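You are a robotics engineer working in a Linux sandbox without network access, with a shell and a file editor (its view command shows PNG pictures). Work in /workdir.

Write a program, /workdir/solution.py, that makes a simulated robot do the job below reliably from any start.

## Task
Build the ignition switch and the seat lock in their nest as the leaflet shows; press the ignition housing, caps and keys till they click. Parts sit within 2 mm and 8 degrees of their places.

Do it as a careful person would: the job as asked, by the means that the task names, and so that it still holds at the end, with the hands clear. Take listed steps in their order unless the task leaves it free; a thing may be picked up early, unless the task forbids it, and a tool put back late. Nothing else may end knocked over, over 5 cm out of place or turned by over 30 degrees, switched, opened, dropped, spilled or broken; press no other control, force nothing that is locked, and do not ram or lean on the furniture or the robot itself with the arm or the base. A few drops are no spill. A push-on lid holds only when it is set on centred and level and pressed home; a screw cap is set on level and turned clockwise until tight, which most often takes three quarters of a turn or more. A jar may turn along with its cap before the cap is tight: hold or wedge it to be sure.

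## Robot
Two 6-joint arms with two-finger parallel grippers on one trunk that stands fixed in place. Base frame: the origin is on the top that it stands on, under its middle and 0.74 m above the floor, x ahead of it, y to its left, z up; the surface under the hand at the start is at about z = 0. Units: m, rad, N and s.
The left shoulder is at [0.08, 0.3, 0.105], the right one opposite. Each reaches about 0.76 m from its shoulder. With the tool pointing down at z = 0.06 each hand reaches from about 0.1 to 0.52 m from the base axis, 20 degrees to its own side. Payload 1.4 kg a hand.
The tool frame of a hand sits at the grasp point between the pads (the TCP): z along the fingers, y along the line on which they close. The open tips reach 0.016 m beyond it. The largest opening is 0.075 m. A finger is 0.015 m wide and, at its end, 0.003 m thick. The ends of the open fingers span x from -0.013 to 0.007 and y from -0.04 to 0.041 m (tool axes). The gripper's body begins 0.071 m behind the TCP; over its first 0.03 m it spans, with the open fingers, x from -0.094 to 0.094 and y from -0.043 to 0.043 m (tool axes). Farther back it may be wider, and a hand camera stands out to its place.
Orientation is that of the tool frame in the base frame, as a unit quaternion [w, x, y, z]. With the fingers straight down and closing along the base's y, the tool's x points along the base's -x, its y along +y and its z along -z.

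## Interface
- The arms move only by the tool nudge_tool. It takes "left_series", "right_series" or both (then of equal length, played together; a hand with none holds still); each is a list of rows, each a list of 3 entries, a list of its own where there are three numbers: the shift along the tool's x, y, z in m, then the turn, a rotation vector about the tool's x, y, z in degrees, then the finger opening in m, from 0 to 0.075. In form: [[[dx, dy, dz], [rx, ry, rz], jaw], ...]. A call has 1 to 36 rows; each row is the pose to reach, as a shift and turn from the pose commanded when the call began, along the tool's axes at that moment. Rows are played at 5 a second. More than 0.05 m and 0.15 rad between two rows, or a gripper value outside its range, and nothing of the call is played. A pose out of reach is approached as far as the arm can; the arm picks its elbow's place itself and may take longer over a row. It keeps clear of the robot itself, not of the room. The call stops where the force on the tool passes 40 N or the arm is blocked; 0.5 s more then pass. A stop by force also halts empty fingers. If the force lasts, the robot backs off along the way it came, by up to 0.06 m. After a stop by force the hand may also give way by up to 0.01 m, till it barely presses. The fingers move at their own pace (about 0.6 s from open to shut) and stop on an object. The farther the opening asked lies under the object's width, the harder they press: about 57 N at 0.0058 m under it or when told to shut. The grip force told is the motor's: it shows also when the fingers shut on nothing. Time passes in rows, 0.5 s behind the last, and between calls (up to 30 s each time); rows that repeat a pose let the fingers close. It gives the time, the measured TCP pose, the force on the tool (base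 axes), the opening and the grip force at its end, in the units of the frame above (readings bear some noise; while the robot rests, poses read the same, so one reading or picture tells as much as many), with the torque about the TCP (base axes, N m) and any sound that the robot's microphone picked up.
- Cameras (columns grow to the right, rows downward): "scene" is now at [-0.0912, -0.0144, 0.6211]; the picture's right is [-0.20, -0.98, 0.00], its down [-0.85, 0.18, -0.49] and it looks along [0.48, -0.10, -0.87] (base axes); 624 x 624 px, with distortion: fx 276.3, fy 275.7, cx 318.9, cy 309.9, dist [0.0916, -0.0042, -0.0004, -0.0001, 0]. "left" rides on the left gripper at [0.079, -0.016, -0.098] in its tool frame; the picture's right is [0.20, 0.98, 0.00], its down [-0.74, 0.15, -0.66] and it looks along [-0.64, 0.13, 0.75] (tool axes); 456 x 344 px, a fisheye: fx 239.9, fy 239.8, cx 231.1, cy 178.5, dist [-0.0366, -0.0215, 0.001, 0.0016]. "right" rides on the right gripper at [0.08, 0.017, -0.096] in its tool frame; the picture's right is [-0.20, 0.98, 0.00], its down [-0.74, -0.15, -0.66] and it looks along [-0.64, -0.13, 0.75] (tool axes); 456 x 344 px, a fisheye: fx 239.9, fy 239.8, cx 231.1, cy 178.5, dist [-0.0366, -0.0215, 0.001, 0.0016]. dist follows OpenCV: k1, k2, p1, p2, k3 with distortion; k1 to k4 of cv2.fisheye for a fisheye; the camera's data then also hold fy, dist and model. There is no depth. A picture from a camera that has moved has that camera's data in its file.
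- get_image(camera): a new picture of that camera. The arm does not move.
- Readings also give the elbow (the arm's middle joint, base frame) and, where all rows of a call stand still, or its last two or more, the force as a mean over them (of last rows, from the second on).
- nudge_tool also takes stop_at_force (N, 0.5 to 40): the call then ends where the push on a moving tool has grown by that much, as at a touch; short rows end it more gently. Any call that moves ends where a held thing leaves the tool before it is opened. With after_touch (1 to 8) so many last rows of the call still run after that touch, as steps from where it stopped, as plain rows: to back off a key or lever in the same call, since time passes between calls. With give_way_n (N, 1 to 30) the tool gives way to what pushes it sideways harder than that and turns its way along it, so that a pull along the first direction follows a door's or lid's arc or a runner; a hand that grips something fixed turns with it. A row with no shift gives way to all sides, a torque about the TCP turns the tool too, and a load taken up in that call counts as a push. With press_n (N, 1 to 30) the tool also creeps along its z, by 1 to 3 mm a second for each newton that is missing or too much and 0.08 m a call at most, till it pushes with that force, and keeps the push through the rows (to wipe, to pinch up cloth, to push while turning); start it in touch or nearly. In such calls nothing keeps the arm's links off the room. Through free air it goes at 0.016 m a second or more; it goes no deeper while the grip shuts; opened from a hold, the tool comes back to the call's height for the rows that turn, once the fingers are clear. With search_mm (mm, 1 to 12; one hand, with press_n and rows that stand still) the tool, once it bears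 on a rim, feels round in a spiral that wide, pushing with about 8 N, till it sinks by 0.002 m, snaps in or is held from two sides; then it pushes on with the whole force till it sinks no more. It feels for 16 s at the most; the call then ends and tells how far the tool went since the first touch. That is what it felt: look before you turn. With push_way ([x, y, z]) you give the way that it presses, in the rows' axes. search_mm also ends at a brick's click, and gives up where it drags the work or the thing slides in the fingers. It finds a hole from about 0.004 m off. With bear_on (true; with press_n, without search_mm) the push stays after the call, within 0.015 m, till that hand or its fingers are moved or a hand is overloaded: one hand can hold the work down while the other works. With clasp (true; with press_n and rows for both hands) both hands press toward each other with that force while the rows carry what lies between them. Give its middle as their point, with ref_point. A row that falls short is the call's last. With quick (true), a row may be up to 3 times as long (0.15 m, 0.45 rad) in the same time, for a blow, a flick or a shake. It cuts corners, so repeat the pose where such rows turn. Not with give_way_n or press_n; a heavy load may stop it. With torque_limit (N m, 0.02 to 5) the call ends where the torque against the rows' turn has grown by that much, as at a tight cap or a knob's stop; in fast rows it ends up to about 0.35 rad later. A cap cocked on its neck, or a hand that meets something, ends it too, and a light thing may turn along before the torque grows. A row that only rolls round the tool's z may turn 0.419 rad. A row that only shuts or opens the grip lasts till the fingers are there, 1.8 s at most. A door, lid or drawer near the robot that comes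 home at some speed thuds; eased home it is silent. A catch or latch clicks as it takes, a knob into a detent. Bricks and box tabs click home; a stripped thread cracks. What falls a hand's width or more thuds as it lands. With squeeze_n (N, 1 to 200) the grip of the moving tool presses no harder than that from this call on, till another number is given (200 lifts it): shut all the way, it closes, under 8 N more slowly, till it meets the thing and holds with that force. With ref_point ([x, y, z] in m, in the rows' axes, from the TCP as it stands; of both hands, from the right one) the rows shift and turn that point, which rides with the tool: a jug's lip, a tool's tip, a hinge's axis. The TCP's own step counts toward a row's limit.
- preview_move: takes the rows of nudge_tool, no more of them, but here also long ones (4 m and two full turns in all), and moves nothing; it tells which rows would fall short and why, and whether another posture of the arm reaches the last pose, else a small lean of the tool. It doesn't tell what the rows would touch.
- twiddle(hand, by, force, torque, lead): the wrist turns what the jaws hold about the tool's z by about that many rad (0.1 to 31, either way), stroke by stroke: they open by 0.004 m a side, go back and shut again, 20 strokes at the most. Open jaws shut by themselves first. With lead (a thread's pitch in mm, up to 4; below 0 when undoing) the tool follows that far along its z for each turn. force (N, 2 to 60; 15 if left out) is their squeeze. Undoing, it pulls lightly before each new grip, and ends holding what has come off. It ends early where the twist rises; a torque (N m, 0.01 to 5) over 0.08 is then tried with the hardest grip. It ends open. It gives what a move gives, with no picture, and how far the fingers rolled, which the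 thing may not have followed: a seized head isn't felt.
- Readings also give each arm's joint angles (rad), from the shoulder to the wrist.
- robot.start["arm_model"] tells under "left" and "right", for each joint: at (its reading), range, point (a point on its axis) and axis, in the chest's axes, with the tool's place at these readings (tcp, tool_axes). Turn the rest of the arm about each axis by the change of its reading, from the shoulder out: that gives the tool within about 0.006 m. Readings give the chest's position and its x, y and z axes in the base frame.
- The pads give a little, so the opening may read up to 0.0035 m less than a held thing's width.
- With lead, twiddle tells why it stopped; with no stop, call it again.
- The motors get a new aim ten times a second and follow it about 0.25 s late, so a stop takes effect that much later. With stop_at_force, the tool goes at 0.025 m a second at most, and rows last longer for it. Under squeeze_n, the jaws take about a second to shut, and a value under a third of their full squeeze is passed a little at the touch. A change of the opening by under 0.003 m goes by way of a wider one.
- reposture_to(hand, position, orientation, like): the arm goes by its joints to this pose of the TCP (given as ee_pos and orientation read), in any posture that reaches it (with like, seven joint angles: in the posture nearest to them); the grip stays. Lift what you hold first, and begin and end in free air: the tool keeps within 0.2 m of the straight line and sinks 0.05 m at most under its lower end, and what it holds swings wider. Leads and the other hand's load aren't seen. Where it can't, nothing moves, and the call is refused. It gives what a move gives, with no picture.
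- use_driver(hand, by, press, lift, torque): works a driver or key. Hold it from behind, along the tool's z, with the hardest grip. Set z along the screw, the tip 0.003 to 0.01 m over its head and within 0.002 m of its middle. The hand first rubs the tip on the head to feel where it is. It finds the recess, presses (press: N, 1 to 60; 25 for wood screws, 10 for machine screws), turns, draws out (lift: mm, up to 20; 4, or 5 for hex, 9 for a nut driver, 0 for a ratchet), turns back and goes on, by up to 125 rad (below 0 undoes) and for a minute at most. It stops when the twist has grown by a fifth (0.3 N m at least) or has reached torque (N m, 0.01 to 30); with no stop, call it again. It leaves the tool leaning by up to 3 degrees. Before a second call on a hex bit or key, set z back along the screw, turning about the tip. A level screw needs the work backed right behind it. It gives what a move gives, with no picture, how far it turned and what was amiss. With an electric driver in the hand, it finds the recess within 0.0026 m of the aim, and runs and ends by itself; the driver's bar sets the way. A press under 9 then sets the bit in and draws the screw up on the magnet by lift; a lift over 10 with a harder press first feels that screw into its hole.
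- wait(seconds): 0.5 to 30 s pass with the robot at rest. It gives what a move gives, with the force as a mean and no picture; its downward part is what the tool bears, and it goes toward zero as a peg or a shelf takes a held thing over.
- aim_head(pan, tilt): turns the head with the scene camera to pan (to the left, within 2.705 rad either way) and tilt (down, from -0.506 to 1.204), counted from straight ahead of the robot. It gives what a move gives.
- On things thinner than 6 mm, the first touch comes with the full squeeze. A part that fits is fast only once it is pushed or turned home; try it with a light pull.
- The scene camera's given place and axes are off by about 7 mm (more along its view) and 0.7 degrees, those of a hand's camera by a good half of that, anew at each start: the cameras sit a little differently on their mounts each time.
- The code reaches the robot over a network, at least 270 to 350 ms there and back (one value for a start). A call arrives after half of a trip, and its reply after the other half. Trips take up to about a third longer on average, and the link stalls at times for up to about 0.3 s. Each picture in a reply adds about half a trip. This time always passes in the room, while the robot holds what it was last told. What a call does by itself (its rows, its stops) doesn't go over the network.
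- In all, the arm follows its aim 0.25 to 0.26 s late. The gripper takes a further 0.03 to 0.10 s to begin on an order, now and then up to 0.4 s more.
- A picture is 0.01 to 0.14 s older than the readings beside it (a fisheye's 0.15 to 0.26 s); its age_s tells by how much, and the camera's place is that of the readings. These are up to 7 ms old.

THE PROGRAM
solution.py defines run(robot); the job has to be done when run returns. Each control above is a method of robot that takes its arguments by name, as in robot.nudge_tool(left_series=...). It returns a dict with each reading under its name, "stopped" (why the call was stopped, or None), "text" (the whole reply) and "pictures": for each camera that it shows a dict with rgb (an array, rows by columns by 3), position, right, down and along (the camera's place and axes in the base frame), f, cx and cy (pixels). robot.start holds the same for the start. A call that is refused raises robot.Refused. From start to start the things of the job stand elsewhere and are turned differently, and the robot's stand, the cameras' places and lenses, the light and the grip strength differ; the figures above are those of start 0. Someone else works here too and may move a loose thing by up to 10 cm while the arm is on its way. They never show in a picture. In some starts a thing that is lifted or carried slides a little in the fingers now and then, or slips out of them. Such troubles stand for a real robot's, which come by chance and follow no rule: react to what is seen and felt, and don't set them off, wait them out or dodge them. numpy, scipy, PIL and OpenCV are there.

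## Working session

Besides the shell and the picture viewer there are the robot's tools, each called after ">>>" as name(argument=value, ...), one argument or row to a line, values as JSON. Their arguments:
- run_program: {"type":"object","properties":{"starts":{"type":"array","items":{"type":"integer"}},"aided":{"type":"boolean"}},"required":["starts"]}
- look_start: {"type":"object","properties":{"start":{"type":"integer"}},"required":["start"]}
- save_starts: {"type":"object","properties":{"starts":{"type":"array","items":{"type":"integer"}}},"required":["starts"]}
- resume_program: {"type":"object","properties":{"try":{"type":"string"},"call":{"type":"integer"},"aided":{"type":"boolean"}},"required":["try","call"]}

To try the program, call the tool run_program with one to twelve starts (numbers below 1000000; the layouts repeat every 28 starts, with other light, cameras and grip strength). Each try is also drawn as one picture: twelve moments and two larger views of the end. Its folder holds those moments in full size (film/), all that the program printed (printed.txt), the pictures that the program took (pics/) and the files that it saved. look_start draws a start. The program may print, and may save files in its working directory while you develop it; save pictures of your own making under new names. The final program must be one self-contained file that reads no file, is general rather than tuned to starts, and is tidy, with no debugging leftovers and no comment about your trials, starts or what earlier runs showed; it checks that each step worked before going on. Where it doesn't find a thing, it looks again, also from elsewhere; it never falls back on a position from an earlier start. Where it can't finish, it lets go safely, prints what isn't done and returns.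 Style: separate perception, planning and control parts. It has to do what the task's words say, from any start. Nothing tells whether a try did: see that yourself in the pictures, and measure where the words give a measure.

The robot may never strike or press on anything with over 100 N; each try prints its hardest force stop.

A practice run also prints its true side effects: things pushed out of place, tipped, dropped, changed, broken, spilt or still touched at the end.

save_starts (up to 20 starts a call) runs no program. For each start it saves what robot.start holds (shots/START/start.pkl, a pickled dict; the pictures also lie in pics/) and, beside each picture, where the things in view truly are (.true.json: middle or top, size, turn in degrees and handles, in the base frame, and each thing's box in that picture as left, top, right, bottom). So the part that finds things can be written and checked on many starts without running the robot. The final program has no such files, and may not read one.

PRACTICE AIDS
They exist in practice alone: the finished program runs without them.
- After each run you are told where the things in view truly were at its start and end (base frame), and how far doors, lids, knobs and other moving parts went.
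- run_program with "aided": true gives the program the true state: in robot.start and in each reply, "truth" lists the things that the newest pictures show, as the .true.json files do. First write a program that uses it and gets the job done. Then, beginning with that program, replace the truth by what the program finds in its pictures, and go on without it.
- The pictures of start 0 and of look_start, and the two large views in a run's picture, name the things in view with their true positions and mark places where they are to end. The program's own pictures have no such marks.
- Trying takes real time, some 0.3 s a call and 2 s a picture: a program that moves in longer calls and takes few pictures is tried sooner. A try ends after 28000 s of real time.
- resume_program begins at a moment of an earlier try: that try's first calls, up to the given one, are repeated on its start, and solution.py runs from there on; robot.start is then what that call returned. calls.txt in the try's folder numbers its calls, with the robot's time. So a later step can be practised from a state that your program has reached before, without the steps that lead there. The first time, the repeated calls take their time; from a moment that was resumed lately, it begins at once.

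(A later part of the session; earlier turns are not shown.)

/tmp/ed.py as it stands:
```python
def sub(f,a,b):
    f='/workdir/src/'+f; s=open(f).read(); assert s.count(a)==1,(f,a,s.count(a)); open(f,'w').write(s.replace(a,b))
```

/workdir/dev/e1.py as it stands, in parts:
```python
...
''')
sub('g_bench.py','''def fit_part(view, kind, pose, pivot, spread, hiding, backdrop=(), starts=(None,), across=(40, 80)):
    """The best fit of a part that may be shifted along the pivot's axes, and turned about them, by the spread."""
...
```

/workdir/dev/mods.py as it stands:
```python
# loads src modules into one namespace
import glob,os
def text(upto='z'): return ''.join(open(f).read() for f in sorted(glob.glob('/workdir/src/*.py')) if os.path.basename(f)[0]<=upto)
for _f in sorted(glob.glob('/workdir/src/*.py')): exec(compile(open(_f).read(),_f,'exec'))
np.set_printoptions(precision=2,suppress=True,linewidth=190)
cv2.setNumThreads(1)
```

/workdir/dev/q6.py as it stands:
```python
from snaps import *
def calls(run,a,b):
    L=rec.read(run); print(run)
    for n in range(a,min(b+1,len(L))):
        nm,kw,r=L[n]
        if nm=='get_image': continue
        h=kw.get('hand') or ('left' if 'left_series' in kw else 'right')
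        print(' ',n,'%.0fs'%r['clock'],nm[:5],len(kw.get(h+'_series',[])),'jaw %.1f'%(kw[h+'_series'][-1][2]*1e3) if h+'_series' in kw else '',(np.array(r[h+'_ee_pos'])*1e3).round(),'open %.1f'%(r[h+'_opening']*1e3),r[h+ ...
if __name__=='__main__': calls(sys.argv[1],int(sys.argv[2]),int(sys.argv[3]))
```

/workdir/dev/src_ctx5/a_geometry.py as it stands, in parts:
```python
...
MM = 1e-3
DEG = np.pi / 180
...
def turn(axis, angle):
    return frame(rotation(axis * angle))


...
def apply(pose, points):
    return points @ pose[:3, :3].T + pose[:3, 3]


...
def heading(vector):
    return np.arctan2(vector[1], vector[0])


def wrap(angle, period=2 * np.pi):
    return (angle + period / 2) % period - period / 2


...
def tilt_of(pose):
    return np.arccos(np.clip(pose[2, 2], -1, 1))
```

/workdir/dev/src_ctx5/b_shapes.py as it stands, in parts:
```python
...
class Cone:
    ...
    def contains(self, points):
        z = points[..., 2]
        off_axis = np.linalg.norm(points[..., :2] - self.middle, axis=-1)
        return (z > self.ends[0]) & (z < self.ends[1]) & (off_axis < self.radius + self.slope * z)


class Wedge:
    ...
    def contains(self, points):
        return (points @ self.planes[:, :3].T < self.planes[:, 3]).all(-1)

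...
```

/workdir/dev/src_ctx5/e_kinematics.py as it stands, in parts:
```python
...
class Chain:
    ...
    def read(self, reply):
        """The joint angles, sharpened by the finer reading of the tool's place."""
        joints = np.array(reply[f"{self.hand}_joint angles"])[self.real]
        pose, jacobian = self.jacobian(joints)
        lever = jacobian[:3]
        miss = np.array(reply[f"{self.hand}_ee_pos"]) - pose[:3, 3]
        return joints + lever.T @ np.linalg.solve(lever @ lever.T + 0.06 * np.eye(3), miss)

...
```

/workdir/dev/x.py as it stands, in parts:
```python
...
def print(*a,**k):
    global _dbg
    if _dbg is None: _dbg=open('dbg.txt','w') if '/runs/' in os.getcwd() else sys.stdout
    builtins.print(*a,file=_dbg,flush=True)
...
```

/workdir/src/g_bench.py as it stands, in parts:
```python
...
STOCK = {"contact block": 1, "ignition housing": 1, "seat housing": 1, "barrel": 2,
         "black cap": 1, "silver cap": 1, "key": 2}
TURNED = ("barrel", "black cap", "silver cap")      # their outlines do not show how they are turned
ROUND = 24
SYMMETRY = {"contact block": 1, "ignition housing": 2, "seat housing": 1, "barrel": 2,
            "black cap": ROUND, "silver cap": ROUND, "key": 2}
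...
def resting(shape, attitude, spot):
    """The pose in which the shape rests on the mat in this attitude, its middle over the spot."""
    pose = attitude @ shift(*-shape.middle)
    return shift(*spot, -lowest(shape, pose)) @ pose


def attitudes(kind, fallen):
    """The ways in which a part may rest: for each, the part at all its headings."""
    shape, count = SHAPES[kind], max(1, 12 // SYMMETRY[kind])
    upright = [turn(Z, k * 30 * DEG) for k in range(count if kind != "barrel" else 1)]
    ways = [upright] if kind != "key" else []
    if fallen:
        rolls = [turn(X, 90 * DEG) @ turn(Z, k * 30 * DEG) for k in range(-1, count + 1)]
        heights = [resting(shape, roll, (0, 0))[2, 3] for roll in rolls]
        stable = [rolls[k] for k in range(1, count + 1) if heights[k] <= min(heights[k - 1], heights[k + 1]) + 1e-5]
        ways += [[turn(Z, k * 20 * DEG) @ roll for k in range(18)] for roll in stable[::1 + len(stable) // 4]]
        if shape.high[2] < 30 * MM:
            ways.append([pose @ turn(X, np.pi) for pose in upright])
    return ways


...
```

```bash
cd /workdir; cat src/b_shapes.py | sed -n 95,160p; cat src/f_survey.py
```

```text
        self.first_face = np.cumsum([0] + [len(s.faces) for s in solids])
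        self.faces = np.array([f for s in solids for f in s.faces], np.float32)
        self.faces[:, :4] *= np.array([1 - 2 * s.cut for s in solids for _ in s.faces])[:, None]
        self.paints = np.array([s.paint for s in solids for _ in s.faces], np.float32)
        self.hulls = [s.corners for s in solids if not s.cut]
        self.corners = np.vstack(self.hulls)
        self.low, self.high = self.corners.min(0), self.corners.max(0)
        self.middle = (self.low + self.high) / 2
        self.bounds = Wedge(None, *([z / MM, *np.c_[self.low, self.high][:2].ravel() / MM * 1.05]
                                    for z in (self.low[2], self.high[2])))

    def contains(self, points):
        """Whether the points lie in the shape or in one of its holes."""
        return np.any([s.contains(points) for s in self.solids if not s.cut], axis=0)

    def cast(self, eye, rays):
        """For rays (3 x n) from the eye: the distance to the first face, and its number or -1."""
        depth, face = np.full(rays.shape[1], 9, np.float32), np.full(rays.shape[1], -1)
        enter, leave = self.bounds.span(eye, rays)[:2]
        near = np.flatnonzero(enter < leave)
        rays = np.ascontiguousarray(rays[:, near])
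        enter, leave, face_in, face_out = (np.array(v) for v in zip(*(s.span(eye, rays) for s in self.solids)))
        cut = self.cut[:, None]
        hits = np.where(cut, leave, enter)
        behind = hits[:, None] + np.float32(2e-6)
        inside = (behind > enter) & (behind < leave)
        real = (enter < leave) & (hits > 0) & inside[:, ~self.cut].any(1) & ~inside[:, self.cut].any(1)
        solid, ray = np.where(real, hits, 9).argmin(0), np.arange(len(near))
        met = real[solid, ray]
        depth[near[met]] = hits[solid, ray][met]
        face[near[met]] = (self.first_face[solid] + np.where(cut, face_out, face_in)[solid, ray])[met]
        return depth, face

    def render(self, pose, eye, rays):
        """Depth, face numbers and expected tones along a grid of rays, all given in the world."""
        eye = apply(inverse(pose), eye)
        local = pose[:3, :3].T.astype(np.float32) @ rays.reshape(-1, 3).T + 1e-9
        depth, face = self.cast(eye, local)
        met = np.flatnonzero(face >= 0)
        faces, ray = self.faces[face[met]], local[:, met].T
        normal = faces[:, :3].copy()
        normal[:, :2] += faces[:, 3:4] * unit(eye[:2] + ray[:, :2] * depth[met, None] - faces[:, 4:])
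        mirrored = ray - 2 * (ray * normal).sum(1, keepdims=True) * normal
        sky = np.clip(0.5 + 1.5 * mirrored @ pose[2, :3], 0, 1)[:, None]
        tones = np.zeros((len(face), 2), np.float32)
        tones[met] = self.paints[face[met], 0] * (1 - sky) + self.paints[face[met], 1] * sky
        grid = rays.shape[:-1]
        return depth.reshape(grid), face.reshape(grid), tones.reshape(*grid, 2)


Body = namedtuple("Body", "shape pose")


def hulls_of(bodies):
    """The corners of all convex pieces of the bodies, in the world."""
    return [apply(body.pose, hull) for body in bodies for hull in body.shape.hulls]


def grown(hull, margin):
    """The corners of a convex piece with a margin all round."""
    ball = margin * unit(np.array([v for v in product((-1, 0, 1), repeat=3) if any(v)], float))
    return (np.asarray(hull)[:, None] + ball).reshape(-1, 3)




# ======================================================================== perception: the table from above

class Grid:
    """Square cells on the table round a middle; rows run along x."""

    HALF = np.array([0.5, 0.8])

    def __init__(self, cell, middle=(0, 0)):
        self.cell, self.low = cell, np.array(middle) - self.HALF
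        self.size = tuple(np.round(2 * self.HALF / cell).astype(int))

    def place(self, cells):
        return self.low + np.asarray(cells) * self.cell

    def fill(self, image, points, value):
        """Paints the convex outline of some points into an image of the grid."""
        cells = np.clip((points[:, :2] - self.low) / self.cell, -2e4, 2e4)[:, ::-1]
        cv2.fillConvexPoly(image, cv2.convexHull(np.round(cells * 8).astype(np.int32)), value, shift=3)

    def disc(self, radius):
        return cv2.getStructuringElement(cv2.MORPH_ELLIPSE, (2 * round(radius / self.cell) + 1,) * 2)

    def peaks(self, image, apart, least):
        """The places of the image's peaks, the highest first."""
        cells = np.argwhere((image >= cv2.dilate(image, self.disc(apart))) & (image > least))
        return list(self.place(cells[np.argsort(-image[tuple(cells.T)])]))


class Overview(Grid):
    """A view laid out on a level: its brightness, and its hue (0 for the blue mat, more for warmer things)."""

    def __init__(self, view, level=0.0, middle=(0, 0)):
        super().__init__(2.5 * MM, middle)
        self.view, self.level = view, level
        self.points = np.dstack([self.place(np.moveaxis(np.indices(self.size), 0, 2)), np.full(self.size, level)])
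        pixels = view.pixels(self.points)
        light = np.log(sample(blur(view.rgb, 0.6), pixels) + 8) - np.log(view.mat + 8).astype(np.float32)
        self.brightness, self.hue = light.mean(2), light[..., 0] - light[..., 2]
        self.seen = sample(view.valid, pixels) > 0.99
        self.seen &= ~self.behind(view.robot)

    def behind(self, hulls):
        """The cells that the convex pieces cover in the view."""
        eye, covered = self.view.eye, np.zeros(self.size, np.uint8)
        for hull in hulls:
            if hull[:, 2].min() < eye[2]:
                drop = np.maximum(eye[2] - hull[:, 2:], 0.01)
                self.fill(covered, eye + (hull - eye) * (eye[2] - self.level) / drop, 1)
        return covered > 0

    def has_seen(self, spot):
        """Whether the spot and all round it are in sight."""
        return self.seen[np.linalg.norm(self.points[..., :2] - spot, axis=2) < 25 * MM].all()

    def mat_edges(self):
        """The least and the most x and y of the mat."""
        mat = cv2.morphologyEx((self.seen & (self.hue < 0.07)).astype(np.uint8), cv2.MORPH_OPEN, self.disc(10 * MM))
        _, labels, sizes, _ = cv2.connectedComponentsWithStats(mat)
        mat = np.isin(labels, 1 + np.flatnonzero(sizes[1:, cv2.CC_STAT_AREA] * self.cell ** 2 > 0.01))
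        spans = [np.flatnonzero(mat.sum(axis) * self.cell > 0.04)[[0, -1]] for axis in (1, 0)]
        return self.place(np.transpose(spans))

    def crop(self, edges):
        self.seen &= ((self.points[..., :2] > edges[0]) & (self.points[..., :2] < edges[1])).all(2)
        return self

    def cartons(self):
        """Convex pieces that enclose the brown things."""
        count, labels, sizes, _ = cv2.connectedComponentsWithStats((self.seen & (self.hue > 0.55)).astype(np.uint8))
        hulls = []
        for label in range(1, count):
            if sizes[label, cv2.CC_STAT_AREA] * self.cell ** 2 > 0.001:
                outline = self.place(cv2.convexHull(np.argwhere(labels == label))[:, 0])
                hulls.append(np.vstack([np.insert(outline, 2, z, axis=1) for z in (0, 0.1)]))
        return hulls

    def leaflet(self):
        """The best match for the straight edge on which the white leaflet stands."""
        white = (np.clip((self.hue - 0.15) / 0.08, -1, 1) * self.seen).astype(np.float32)
        offsets = np.dstack(np.mgrid[-110:111, -110:111]) * self.cell
        best = Match(-1, None)
        for yaw in np.arange(-30, 31, 1.5) * DEG:
            ahead, aside = np.moveaxis(offsets @ rotation(Z * yaw)[:2, :2], 2, 0)
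            inside = (ahead > 0) & (np.abs(aside) < 0.21)
            kernel = (np.abs(ahead) < 0.025) * (np.abs(aside) < 0.25) * np.where(inside, 1, -1).astype(np.float32)
            _, top, _, where = cv2.minMaxLoc(cv2.filter2D(white, -1, kernel / np.abs(kernel).sum(), borderType=0))
            if top > best.score:
                best = Match(top, shift(*self.place(where[::-1])) @ turn(Z, yaw))
        return best

    def fixture(self, name, known):
        """The best match for a fixture among the cream-coloured things."""
        free = self.seen & ~self.behind(known)
        cream = blur((free & (self.hue > 0.27) & (self.hue < 0.55)).astype(np.float32), 15 * MM / self.cell)
        matches = [best_match(self.view, SHAPES[name], [shift(*spot) @ turn(Z, yaw * DEG) for yaw in range(-30, 31, 10)],
                              reach=20, across=40) for spot in self.peaks(cream, 60 * MM, 0.25)[:8]]
        return max(matches, key=lambda match: match.score, default=Match(-1, None))

    def odd_spots(self, known):
        """Where something small stands out from the mat, apart from the known things."""
        free = cv2.erode((self.seen & ~self.behind(known)).astype(np.float32), self.disc(7.5 * MM))
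        detail = 0
        for image in (self.brightness, 1.5 * self.hue):
            detail += (image - blur(image * free, 4) / (blur(free, 4) + 1e-3)) ** 2
        return self.peaks(np.sqrt(blur(detail * free, 2.5)), 25 * MM, 0.09)
```

```bash
cd /workdir/dev; cat > q7.py <<'EOF'
from snaps import *
import q6
def tr(run,a,b,name):
    L=rec.read(run)
    for n in range(a,b):
        for t in L[n][2].get('truth') or []:
            if name in t['name']: print('   T',n,t['name'],(np.array(t['centre'])*1e3).round(),'yaw',t['yaw'],'tilt',t['tilt'])
if __name__=='__main__':
    run,a,b,name=sys.argv[1],int(sys.argv[2]),int(sys.argv[3]),sys.argv[4]
    q6.calls(run,a,b); tr(run,a,b+4,name)
EOF
python q7.py 015_start26 47 56 contact; python q7.py 015_start16 130 137 seat; python q7.py 015_start27 94 98 seat; python q7.py 015_start16 92 96 ignition; cat y.py
```

```text
015_start26
  47 177s nudge 2 jaw 0.0 [369. 113.  22.] open 37.6 50.5 [1.6, -0.9, 3.8]  
  48 179s nudge 5 jaw 0.0 [371. 112.  60.] open 37.6 49.6 [-2.5, 0.3, -2.0]  
  50 186s nudge 13 jaw 0.0 [147. 150.  39.] open 37.6 50.3 [0.4, -0.5, 0.3]  
  52 189s nudge 5 jaw 0.0 [147. 148.  31.] open 18.5 50.2 [0.5, 0.2, 6.6]  
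  53 191s nudge 5 jaw 0.0 [148. 149.  31.] open 18.5 50.5 [0.7, -0.2, 7.5]  
  54 193s nudge 5 jaw 0.0 [149. 149.  31.] open 18.5 50.0 [1.0, 0.5, 9.8]  
  55 195s nudge 5 jaw 0.0 [150. 149.  73.] open 18.5 50.0 [0.1, -0.6, -1.7]  
  56 197s nudge 2 jaw 75.0 [119. 156.  74.] open 74.8 0.1 [1.1, -1.3, 0.2]  
   T 47 contact block [368. 113.  10.] yaw 168.0 tilt 0
   T 48 contact block [370. 111.  47.] yaw 168.0 tilt 0
   T 49 contact block [371. 111.  48.] yaw 168.0 tilt 0
   T 50 contact block [146. 151.  26.] yaw 168.0 tilt 1
   T 51 contact block [146. 151.  26.] yaw 168.0 tilt 1
   T 52 contact block [148. 152.  10.] yaw 170.0 tilt 0
   T 53 contact block [150. 153.  10.] yaw 170.0 tilt 1
   T 54 contact block [150. 154.  10.] yaw 170.0 tilt 0
   T 55 contact block [151. 152.  52.] yaw 170.0 tilt 0
   T 56 contact block [142. 158.  10.] yaw -55.0 tilt 180
   T 57 contact block [142. 158.  10.] yaw -55.0 tilt 180
   T 58 contact block [142. 158.  10.] yaw -55.0 tilt 180
   T 59 contact block [142. 158.  10.] yaw -55.0 tilt 180
015_start16
  130 364s nudge 4 jaw 34.0 [ 273. -351.   31.] open 33.8 0.0 [-0.1, 0.6, 1.5]  
  131 366s nudge 2 jaw 0.0 [ 274. -351.   32.] open 20.4 50.1 [0.2, 0.0, 0.4]  
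  132 368s nudge 5 jaw 0.0 [ 274. -350.   74.] open 20.4 50.4 [0.4, -0.3, -1.2]  
  134 372s nudge 33 jaw 0.0 [ 291. -315.  116.] open 0.0 38.2 [0.7, -0.6, 1.1] stopped in row 9 (right hand): the held thing left 
  135 377s nudge 18 jaw 75.0 [ 256. -312.   69.] open 75.0 0.2 [0.9, -0.7, 0.3]  
  137 387s nudge 12 jaw 75.0 [ 266. -294.   71.] open 75.0 0.0 [0.0, -0.1, 1.9]  
   T 130 seat lock housing [ 271. -344.   15.] yaw 89.0 tilt 0
   T 131 seat lock housing [ 271. -345.   15.] yaw 105.0 tilt 3
   T 132 seat lock housing [ 270. -345.   57.] yaw 104.0 tilt 3
   T 133 seat lock housing [ 270. -345.   57.] yaw 104.0 tilt 3
   T 134 seat lock housing [ 233. -317.   12.] yaw 39.0 tilt 112
   T 135 seat lock housing [ 233. -317.   12.] yaw 39.0 tilt 112
   T 136 seat lock housing [ 233. -317.   12.] yaw 39.0 tilt 112
   T 137 seat lock housing [ 233. -317.   12.] yaw 39.0 tilt 112
   T 138 seat lock housing [ 233. -317.   12.] yaw 39.0 tilt 112
   T 139 seat lock housing [ 233. -317.   12.] yaw 39.0 tilt 112
   T 140 seat lock housing [ 233. -317.   12.] yaw 39.0 tilt 112
015_start27
  95 309s nudge 4 jaw 34.0 [344. -97.  31.] open 34.0 0.1 [-0.3, 0.1, 0.7]  
  96 311s nudge 2 jaw 0.0 [344. -97.  30.] open 20.5 55.4 [1.2, -0.7, 2.7]  
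  97 313s nudge 5 jaw 0.0 [346. -98.  70.] open 0.0 43.6 [-0.7, -0.3, -1.2]  
  98 314s nudge 5 jaw 0.0 [347. -97.  71.] open 0.0 43.1 [0.6, -0.2, 0.4] stopped in row 1 (right hand): the held thing left 
   T 94 seat lock housing [339. -98.  15.] yaw 83.0 tilt 0
   T 95 seat lock housing [339. -98.  15.] yaw 83.0 tilt 0
   T 96 seat lock housing [339. -98.  15.] yaw 83.0 tilt 0
   T 97 seat lock housing [341. -98.  15.] yaw 84.0 tilt 0
   T 98 seat lock housing [341. -98.  15.] yaw 84.0 tilt 0
   T 99 seat lock housing [341. -98.  15.] yaw 84.0 tilt 0
015_start16
  93 290s nudge 5 jaw 40.0 [ 78. 102.  28.] open 39.8 0.0 [-0.5, 1.1, 1.4]  
  94 292s nudge 2 jaw 0.0 [ 78. 102.  28.] open 26.6 50.0 [0.3, -0.6, -0.7]  
  95 294s nudge 5 jaw 0.0 [ 79. 102.  66.] open 19.3 50.3 [-0.5, 0.6, -1.9]  
   T 92 ignition housing [89. 93. 15.] yaw -93.0 tilt 0
   T 93 ignition housing [89. 93. 15.] yaw -93.0 tilt 0
   T 94 ignition housing [90. 93. 15.] yaw -93.0 tilt 0
   T 95 ignition housing [90. 95. 30.] yaw -94.0 tilt 0
   T 96 ignition housing [90. 95. 30.] yaw -94.0 tilt 0
   T 97 ignition housing [300. -16.  47.] yaw -90.0 tilt 6
   T 98 ignition housing [300. -16.  47.] yaw -90.0 tilt 6
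   T 99 ignition housing [297. -15.  45.] yaw -90.0 tilt 0
# dev helpers on top of src
from mods import *
import pickle,json,builtins,sys,time
KIND={'contact block':'contact block','ignition housing':'ignition housing','seat lock housing':'seat housing','greased barrel':'barrel','black face cap':'black cap','silver face cap':'silver cap','scooter key':'key'}
U=np.repeat([MM,DEG],3)
DOWN=turn(Y,np.pi)
def axis_of(t):
    k=KIND[t['name']]; T=shift(*t['centre'][:2],t['foot_top_z'][0])@turn(Z,(t['yaw']+90)*DEG)
    return T@shift(x={'contact block':4.5*MM,'seat housing':-3*MM}.get(k,0))Traceback (most recent call last):
  File "/workdir/dev/q7.py", line 10, in <module>
    q6.calls(run,a,b); tr(run,a,b+4,name)
                       ~~^^^^^^^^^^^^^^^^
  File "/workdir/dev/q7.py", line 6, in tr
    for t in L[n][2].get('truth') or []:
             ~^^^
IndexError: list index out of range
```

```bash
cd /workdir; sed -n 1,94p src/b_shapes.py; grep -n '^def \|^[A-Z].* = \|^import\|^from' src/a_geometry.py; cat dev/mods.py dev/p1.py
```

```text
# ======================================================================== perception: solid models

# Brightness and warmth of a material against the mat: on its sides, and facing up.
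Paint = namedtuple("Paint", "side up")


class Cone:
    """An upright cone frustum or cylinder; with cut, a hole of that form."""

    def __init__(self, paint, z0, z1, r0, r1=None, x=0, y=0, cut=False):
        r1 = r0 if r1 is None else r1
        self.paint, self.cut = paint, cut
        self.middle = np.array([x, y]) * MM
        self.ends = (z0 * MM, z1 * MM)
        self.slope = (r1 - r0) / (z1 - z0)
        self.radius = (r0 - self.slope * z0) * MM
        scale = 1 / np.hypot(1, self.slope)
        self.faces = [[0, 0, -self.slope * scale, scale, *self.middle], [0, 0, -1, 0, 0, 0], [0, 0, 1, 0, 0, 0]]
        around = np.arange(12) * np.pi / 6
        self.corners = MM * np.array([[x + r * np.cos(a), y + r * np.sin(a), z]
                                      for r, z in ((r0, z0), (r1, z1)) for a in around])

    def span(self, eye, rays):
        """Where the rays enter and leave, and through which faces."""
        dx, dy, dz = rays
        ox, oy = (float(v) for v in eye[:2] - self.middle)
        radius, growth = float(self.radius + self.slope * eye[2]), self.slope * dz
        a = dx * dx + dy * dy - growth * growth + 1e-9
        mid = (radius * growth - ox * dx - oy * dy) / a
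        square = mid * mid - (ox * ox + oy * oy - radius * radius) / a
        half = np.sqrt(np.abs(square))
        enter, leave = mid - half, np.where(square > 0, mid + half, -1)
        if self.slope:
            steep, widening = a < 0, growth > 0
            enter, leave = (np.where(steep, np.where(widening, mid + half, -9), enter),
                            np.where(steep, np.where(widening, 9, mid - half), leave))
        low, high = (float(z - eye[2]) / dz for z in self.ends)
        first, last = np.minimum(low, high), np.maximum(low, high)
        down = (dz < 0).view(np.int8)
        return (np.maximum(enter, first), np.minimum(leave, last),
                (first > enter) * (1 + down), (last < leave) * (2 - down))

    def contains(self, points):
        z = points[..., 2]
        off_axis = np.linalg.norm(points[..., :2] - self.middle, axis=-1)
        return (z > self.ends[0]) & (z < self.ends[1]) & (off_axis < self.radius + self.slope * z)


class Wedge:
    """The solid between two level rectangles, each (z, least x, most x, least y, most y)."""

    def __init__(self, paint, low, high, cut=False):
        self.paint, self.cut = paint, cut
        low, high = np.array(low) * MM, np.array(high) * MM
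        slope = (high - low) / (high[0] - low[0])
        planes = [[0, 0, -1, -low[0]], [0, 0, 1, high[0]]]
        for k, (axis, sign) in enumerate(product((X, Y), (-1, 1)), 1):
            planes.append(sign * np.append(axis - slope[k] * Z, low[k] - slope[k] * low[0]))
        self.planes = np.array(planes)
        self.faces = [[*unit(plane[:3]), 0, 0, 0] for plane in self.planes]
        self.corners = np.array([[x, y, s[0]] for s in (low, high) for x in s[1:3] for y in s[3:5]])

    def span(self, eye, rays):
        speed = self.planes[:, :3].astype(np.float32) @ rays + 1e-12
        reach = (self.planes[:, 3] - self.planes[:, :3] @ eye).astype(np.float32)[:, None] / speed
        enter, leave = np.where(speed < 0, reach, -9), np.where(speed > 0, reach, 9)
        faces = (leave.argmin(0) if self.cut else enter.argmax(0)).astype(np.int8)
        return enter.max(0), leave.min(0), faces, faces

    def contains(self, points):
        return (points @ self.planes[:, :3].T < self.planes[:, 3]).all(-1)

    def skin(self, spacing):
        """Points all over the faces, no farther apart than the spacing."""
        corners = self.corners.reshape(2, 2, 2, 3)
        counts = [int(np.linalg.norm(np.diff(corners, axis=k), axis=-1).max() / spacing) + 2 for k in range(3)]
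        shares = [np.linspace([1, 0], [0, 1], count) for count in counts]
        inner = np.pad(np.ones(np.array(counts) - 2, bool), 1)
        return np.einsum("ai,bj,ck,ijkd->abcd", *shares, corners)[~inner]


def block(paint, z0, z1, half_x, half_y, x=0, y=0, cut=False):
    sides = (x - half_x, x + half_x, y - half_y, y + half_y)
    return Wedge(paint, (z0, *sides), (z1, *sides), cut)


class Shape:
    """A union of solids, less those that are cuts."""

    def __init__(self, solids):
        self.solids = solids
        self.cut = np.array([s.cut for s in solids])
7:from collections import namedtuple
8:from copy import copy
9:from functools import cache, partial
10:from itertools import product
12:import cv2
13:import numpy as np
14:from scipy.optimize import linear_sum_assignment
15:from scipy.spatial.transform import Rotation
17:MM = 1e-3
18:DEG = np.pi / 180
19:X, Y, Z = np.eye(3)
20:HANDS = ("left", "right")
21:WIDE_OPEN = 75 * MM
26:def skew(v):
30:def rotation(vector):
34:def rotvec(matrix):
38:def rotated(vectors, axis, angles):
44:def angle_about(axis, a, b):
48:def frame(axes=np.eye(3), origin=(0, 0, 0)):
54:def shift(x=0.0, y=0.0, z=0.0):
58:def turn(axis, angle):
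62:def twist(step):
67:def twist_about(pose, step):
72:def untwist(pose):
76:def inverse(pose):
80:def adjoint(pose):
88:def between(start, end, length, angle):
95:def apply(pose, points):
99:def unit(vectors):
103:def heading(vector):
107:def wrap(angle, period=2 * np.pi):
111:def flat_distance(a, b):
115:def tilt_of(pose):
# loads src modules into one namespace
import glob,os
def text(upto='z'): return ''.join(open(f).read() for f in sorted(glob.glob('/workdir/src/*.py')) if os.path.basename(f)[0]<=upto)
for _f in sorted(glob.glob('/workdir/src/*.py')): exec(compile(open(_f).read(),_f,'exec'))
np.set_printoptions(precision=2,suppress=True,linewidth=190)
cv2.setNumThreads(1)
# offline planner test on saved starts with true part poses
from y import *
import sc,sys,time
class R:
    Refused=KeyError
def world(s):
    r=R(); r.start=sc.start(s); B=Builder(r); rig=B.rig; pic=r.start['pictures']['scene']
    nest=Bench.find_nest(rig.scene_view(pic)); rig.calibration.stand=inverse(nest); B.bench=b=Bench(rig.calibration); b.survey(rig.scene_view(pic))
    Nt=sc.nest_true(s); ns=len(b.spots)
    for t in sc.things(s):
        if t['name'] in KIND and KIND[t['name']]!='key': b.add_part(KIND[t['name']],inverse(Nt)@axis_of(t),None)
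    b.spots=[]
    return B,b,ns
def jump(arm,q): arm.stance=arm.stance._replace(joints=q)
if __name__=='__main__':
  for s in map(int,sys.argv[1:]):
    t0=time.time(); B,b,ns=world(s); out=[]
    for a in B.rig.arms:
        P=B.planner(); p=P.rest_pose(a); path=P.path(a,p,.075); jump(a,path[-1]); a.rest=path[-1]; out.append('%.0f/%d'%(path[-1][0]/DEG,len(path)))
    out.append('cal %s'%[len(list(B.planner().calibration_poses(a))) for a in B.rig.arms])
    out.append('view %s'%''.join('.' if B.planner().viewpoint(p.spot) else 'X' for p in b.parts))
    for st in STEPS:
        for it in range(3):
            ps=b.parts_of(st.kind)
            if not ps: out.append('none'); break
            m,part=min(((Route(B.planner(but=p),st).pick(p),p) for p in ps),key=lambda x:x[0].cost)
            if m.arm is None: out.append('XXX'); b.parts.remove(part); break
            g=m.grips.poses[m.index]; a=m.arm; lean=tilt_of(part.pose@g@DOWN)/DEG
            p1=B.planner().path(a,shift(z=HOVER)@part.pose@g,m.grips.width+SLACK); b.parts.remove(part)
            if p1: jump(a,p1[-1])
            load=Load(a,st.kind,m.grips.width,inverse(g),inverse(g)); p2=B.planner().path(a,shift(z=m.place.depth+.014)@m.place.pose@g,m.grips.width,load)
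            out.append('%s%.1f%s%s%s%s'%(a.hand[0],m.cost,'@%.0f'%lean if lean>3 else '','' if m.place.in_nest else 'S','' if p1 else '!1','' if p2 else '!2')); jump(a,a.rest)
            if m.place.in_nest: break
            b.add_part(st.kind,m.place.pose,None)
        b.add_built(st.kind,st.home)
    builtins.print(s,ns,len(b.cartons),*out,'%.0fs'%(time.time()-t0))
```

```bash
cd /workdir/dev; cat > l1.py <<'EOF'
from y import *
from scipy.ndimage import minimum_filter
def centre(shape):
    P=np.stack(np.meshgrid(*[np.arange(a+.5*MM,b,MM) for a,b in zip(shape.low,shape.high)]),-1).reshape(-1,3)
    ins=shape.contains(P)&~np.any([s.contains(P) for s in shape.solids if s.cut]+[np.zeros(len(P),bool)],0)
    return P[ins].mean(0)
def height(shape,c,ups):
    out=[]
    for s in shape.solids:
        if s.cut: continue
        if isinstance(s,Cone):
            for z in s.ends: out.append((c-np.array([*s.middle,z]))@ups.T+(s.radius+s.slope*z)*np.hypot(ups[:,0],ups[:,1]))
        else: out.append(((c-s.corners)@ups.T).max(0))
    return np.max(out,0)
for k in STOCK:
    sh=SHAPES[k]; c=centre(sh); T,R=np.meshgrid(np.arange(0,181,2)*DEG,np.arange(0,360,4)*DEG,indexing='ij')
    ups=np.dstack([np.sin(T)*np.cos(R),np.sin(T)*np.sin(R),np.cos(T)]); H=height(sh,c,ups.reshape(-1,3)).reshape(T.shape)
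    m=(H<=minimum_filter(H,(5,3),mode=('nearest','wrap'))+.06*MM); got=[]
    for i,j in sorted(np.argwhere(m).tolist(),key=lambda ij:H[tuple(ij)]):
        if R[i,j]<2*np.pi/SYMMETRY[k] and all(ups[i,j]@ups[a,b]<np.cos(22*DEG) for a,b in got): got.append((i,j))
    print(k,(c/MM).round(1),[(round(T[g]/DEG),round(R[g]/DEG),round(H[g]/MM,1).item()) for g in got])
EOF
python l1.py
```

```text
contact block [-2.3  0.   8.1] [(0, 0, 8.1), (180, 0, 10.9), (90, 292, 14.1), (90, 68, 14.1), (140, 64, 14.2), (140, 296, 14.2), (60, 68, 16.3), (60, 292, 16.3), (90, 164, 17.2), (90, 196, 17.2), (90, 0, 21.7)]
ignition housing [-0.  -0.  11.2] [(0, 0, 11.2), (90, 16, 14.0), (90, 164, 14.0), (180, 0, 17.8), (52, 16, 17.9), (52, 164, 18.0), (126, 68, 18.8), (126, 112, 18.8)]
seat housing [ 1.1  0.  11.8] [(0, 0, 11.8), (90, 340, 12.1), (90, 20, 12.1), (112, 220, 13.9), (112, 140, 14.0), (116, 180, 14.5), (90, 220, 14.7), (48, 244, 15.7), (48, 116, 15.7), (90, 180, 15.9), (46, 288, 16.3), (46, 72, 16.4), (68, 232, 16.4), (68, 128, 16.5), (46, 12, 16.9), (122, 292, 17.1), (122, 68, 17.1), (180, 0, 17.2)]
barrel [ 0.  -0.  18.4] [(88, 152, 7.1), (88, 176, 7.1), (88, 128, 7.1), (88, 104, 7.1), (88, 80, 7.1), (88, 56, 7.1), (88, 32, 7.1), (88, 8, 7.1), (180, 0, 15.6), (156, 152, 17.0), (156, 96, 17.0), (156, 40, 17.0), (0, 0, 18.4)]
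black cap [-0.1 -0.1  9.4] [(180, 0, 6.6), (0, 0, 9.4), (90, 12, 13.9), (112, 8, 15.1), (56, 12, 16.8)]
silver cap [-0.  -0.   8.5] [(180, 0, 6.5), (0, 0, 8.5), (90, 12, 12.1), (116, 12, 13.3), (56, 12, 14.7)]
key [-0.   0.1 36.3] [(90, 88, 3.3), (90, 0, 11.1), (90, 164, 11.5), (180, 56, 14.3), (140, 0, 16.5), (140, 168, 16.7), (0, 0, 36.3)]
```

```bash
cd /workdir/dev; sed -n 1,24p ../src/a_geometry.py; sed -n 84,116p ../src/a_geometry.py; cat > /tmp/e2.py <<'EOF'
from ed import sub
sub('a_geometry.py','from scipy.spatial.transform import Rotation','from scipy.spatial import ConvexHull\nfrom scipy.spatial.transform import Rotation')
sub('b_shapes.py','''    def cast(self, eye, rays):''','''    def centre(self):
        """The centre of its volume."""
        points = np.array(list(product(*(np.arange(low + MM / 2, high, MM) for low, high in zip(self.low, self.high)))))
        hollow = sum(solid.contains(points) for solid in self.solids if solid.cut)
        return points[self.contains(points) & (hollow == 0)].mean(0)

    def cast(self, eye, rays):''')
sub('g_bench.py','''def attitudes(kind, fallen):
    """The ways in which a part may rest: for each, the part at all its headings."""
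    shape, count = SHAPES[kind], max(1, 12 // SYMMETRY[kind])
    upright = [turn(Z, k * 30 * DEG) for k in range(count if kind != "barrel" else 1)]
    ways = [upright] if kind != "key" else []
    if fallen:
        rolls = [turn(X, 90 * DEG) @ turn(Z, k * 30 * DEG) for k in range(-1, count + 1)]
        heights = [resting(shape, roll, (0, 0))[2, 3] for roll in rolls]
        stable = [rolls[k] for k in range(1, count + 1) if heights[k] <= min(heights[k - 1], heights[k + 1]) + 1e-5]
        ways += [[turn(Z, k * 20 * DEG) @ roll for k in range(18)] for roll in stable[::1 + len(stable) // 4]]
        if shape.high[2] < 30 * MM:
            ways.append([pose @ turn(X, np.pi) for pose in upright])
    return ways
''','''def rolls_of(kind):
    """The turns about a part's own axis that look different."""
    return [turn(Z, angle * DEG) for angle in range(0, 1 if kind in TURNED else 360 // SYMMETRY[kind], 30)]


@cache
def lying(kind):
    """The attitudes, apart from their headings, in which a part lies firmly on its side."""
    shape, order = SHAPES[kind], ROUND if kind in TURNED else SYMMETRY[kind]
    planes, centre = ConvexHull(shape.corners).equations, shape.centre()
    heights = -planes @ np.append(centre, 1)
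    feet = centre + planes[:, :3] * heights[:, None]
    firm = ((feet @ planes[:, :3].T + planes[:, 3]).max(1) < 0.02 * MM) & (np.abs(planes[:, 2]) < 0.9)
    found = []
    for k in sorted(np.flatnonzero(firm & (heights < heights[firm].min() + 4 * MM)), key=heights.__getitem__):
        tilt, roll = np.arccos(-planes[k, 2]), -heading(planes[k])
        if all(np.hypot(tilt - a, wrap(roll - b, 2 * np.pi / order)) > 20 * DEG for a, b in found):
            found.append((tilt, roll))
    return [turn(Y, tilt) @ turn(Z, roll) for tilt, roll in found]


def attitudes(kind, fallen):
    """The ways in which a part may rest: for each, the part at all its headings."""
    ways = [rolls_of(kind)] if kind != "key" else []
    if fallen:
        ways += [[turn(Z, angle * DEG) @ attitude for angle in range(0, 360, 20)] for attitude in lying(kind)]
        if kind != "key":
            ways.append([roll @ turn(X, np.pi) for roll in rolls_of(kind)])
    return ways
''')
EOF
python /tmp/e2.py; python - <<'EOF'
from y import *
for k in STOCK:
    print(k,[(round(tilt_of(a)/DEG),round(heading(a[2])/DEG),round(float(apply(resting(SHAPES[k],a,(0,0)),SHAPES[k].centre())[2]/MM),1)) for a in lying(k)])
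EOF
```

```text
"""Builds the scooter's ignition switch and seat lock in their nest.

Lengths are in metres (the drawings of the parts in millimetres), angles in radians.
A pose is a 4 x 4 matrix.  The world frame is that of the nest: its origin lies on the
table under the nest's middle, x points away from the robot and z up.
"""
from collections import namedtuple
from copy import copy
from functools import cache, partial
from itertools import product

import cv2
import numpy as np
from scipy.optimize import linear_sum_assignment
from scipy.spatial.transform import Rotation

MM = 1e-3
DEG = np.pi / 180
X, Y, Z = np.eye(3)
HANDS = ("left", "right")
WIDE_OPEN = 75 * MM


# ======================================================================== geometry
    matrix[:3, 3:] = skew(pose[:3, 3]) @ pose[:3, :3]
    return matrix


def between(start, end, length, angle):
    """Poses along the straight way to the end, no farther apart than the length and the angle."""
    way = np.concatenate([end[:3, 3] - start[:3, 3], rotvec(end[:3, :3] @ start[:3, :3].T)])
    count = int(max(np.linalg.norm(way[:3]) / length, np.linalg.norm(way[3:]) / angle)) + 1
    return [twist_about(start, way * i / count) for i in range(1, count)] + [end]


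def apply(pose, points):
    return points @ pose[:3, :3].T + pose[:3, 3]


def unit(vectors):
    return vectors / (np.linalg.norm(vectors, axis=-1, keepdims=True) + 1e-12)


def heading(vector):
    return np.arctan2(vector[1], vector[0])


def wrap(angle, period=2 * np.pi):
    return (angle + period / 2) % period - period / 2


def flat_distance(a, b):
    return np.hypot(a[0, 3] - b[0, 3], a[1, 3] - b[1, 3])


def tilt_of(pose):
    return np.arccos(np.clip(pose[2, 2], -1, 1))
contact block [(90, -75, 13.9), (90, 75, 13.9), (135, -67, 14.1), (135, 67, 14.1), (134, -105, 15.0), (134, 105, 15.0), (90, -105, 15.1), (90, 105, 15.1), (134, -135, 15.7), (134, 135, 15.7), (90, -135, 16.1), (90, 135, 16.1), (90, -165, 16.7), (90, 165, 16.7)]
ignition housing [(90, 15, 13.6), (90, 165, 13.6)]
seat housing [(90, -15, 11.7), (90, 15, 11.7), (111, -138, 13.6), (111, 138, 13.7), (116, 180, 14.5), (90, -139, 14.5), (90, 139, 14.6), (45, -105, 15.6), (45, 105, 15.7)]
barrel [(87, 165, 6.7)]
black cap [(90, 45, 13.4)]
silver cap [(90, 45, 11.6)]
key [(90, -90, 2.7)]
```

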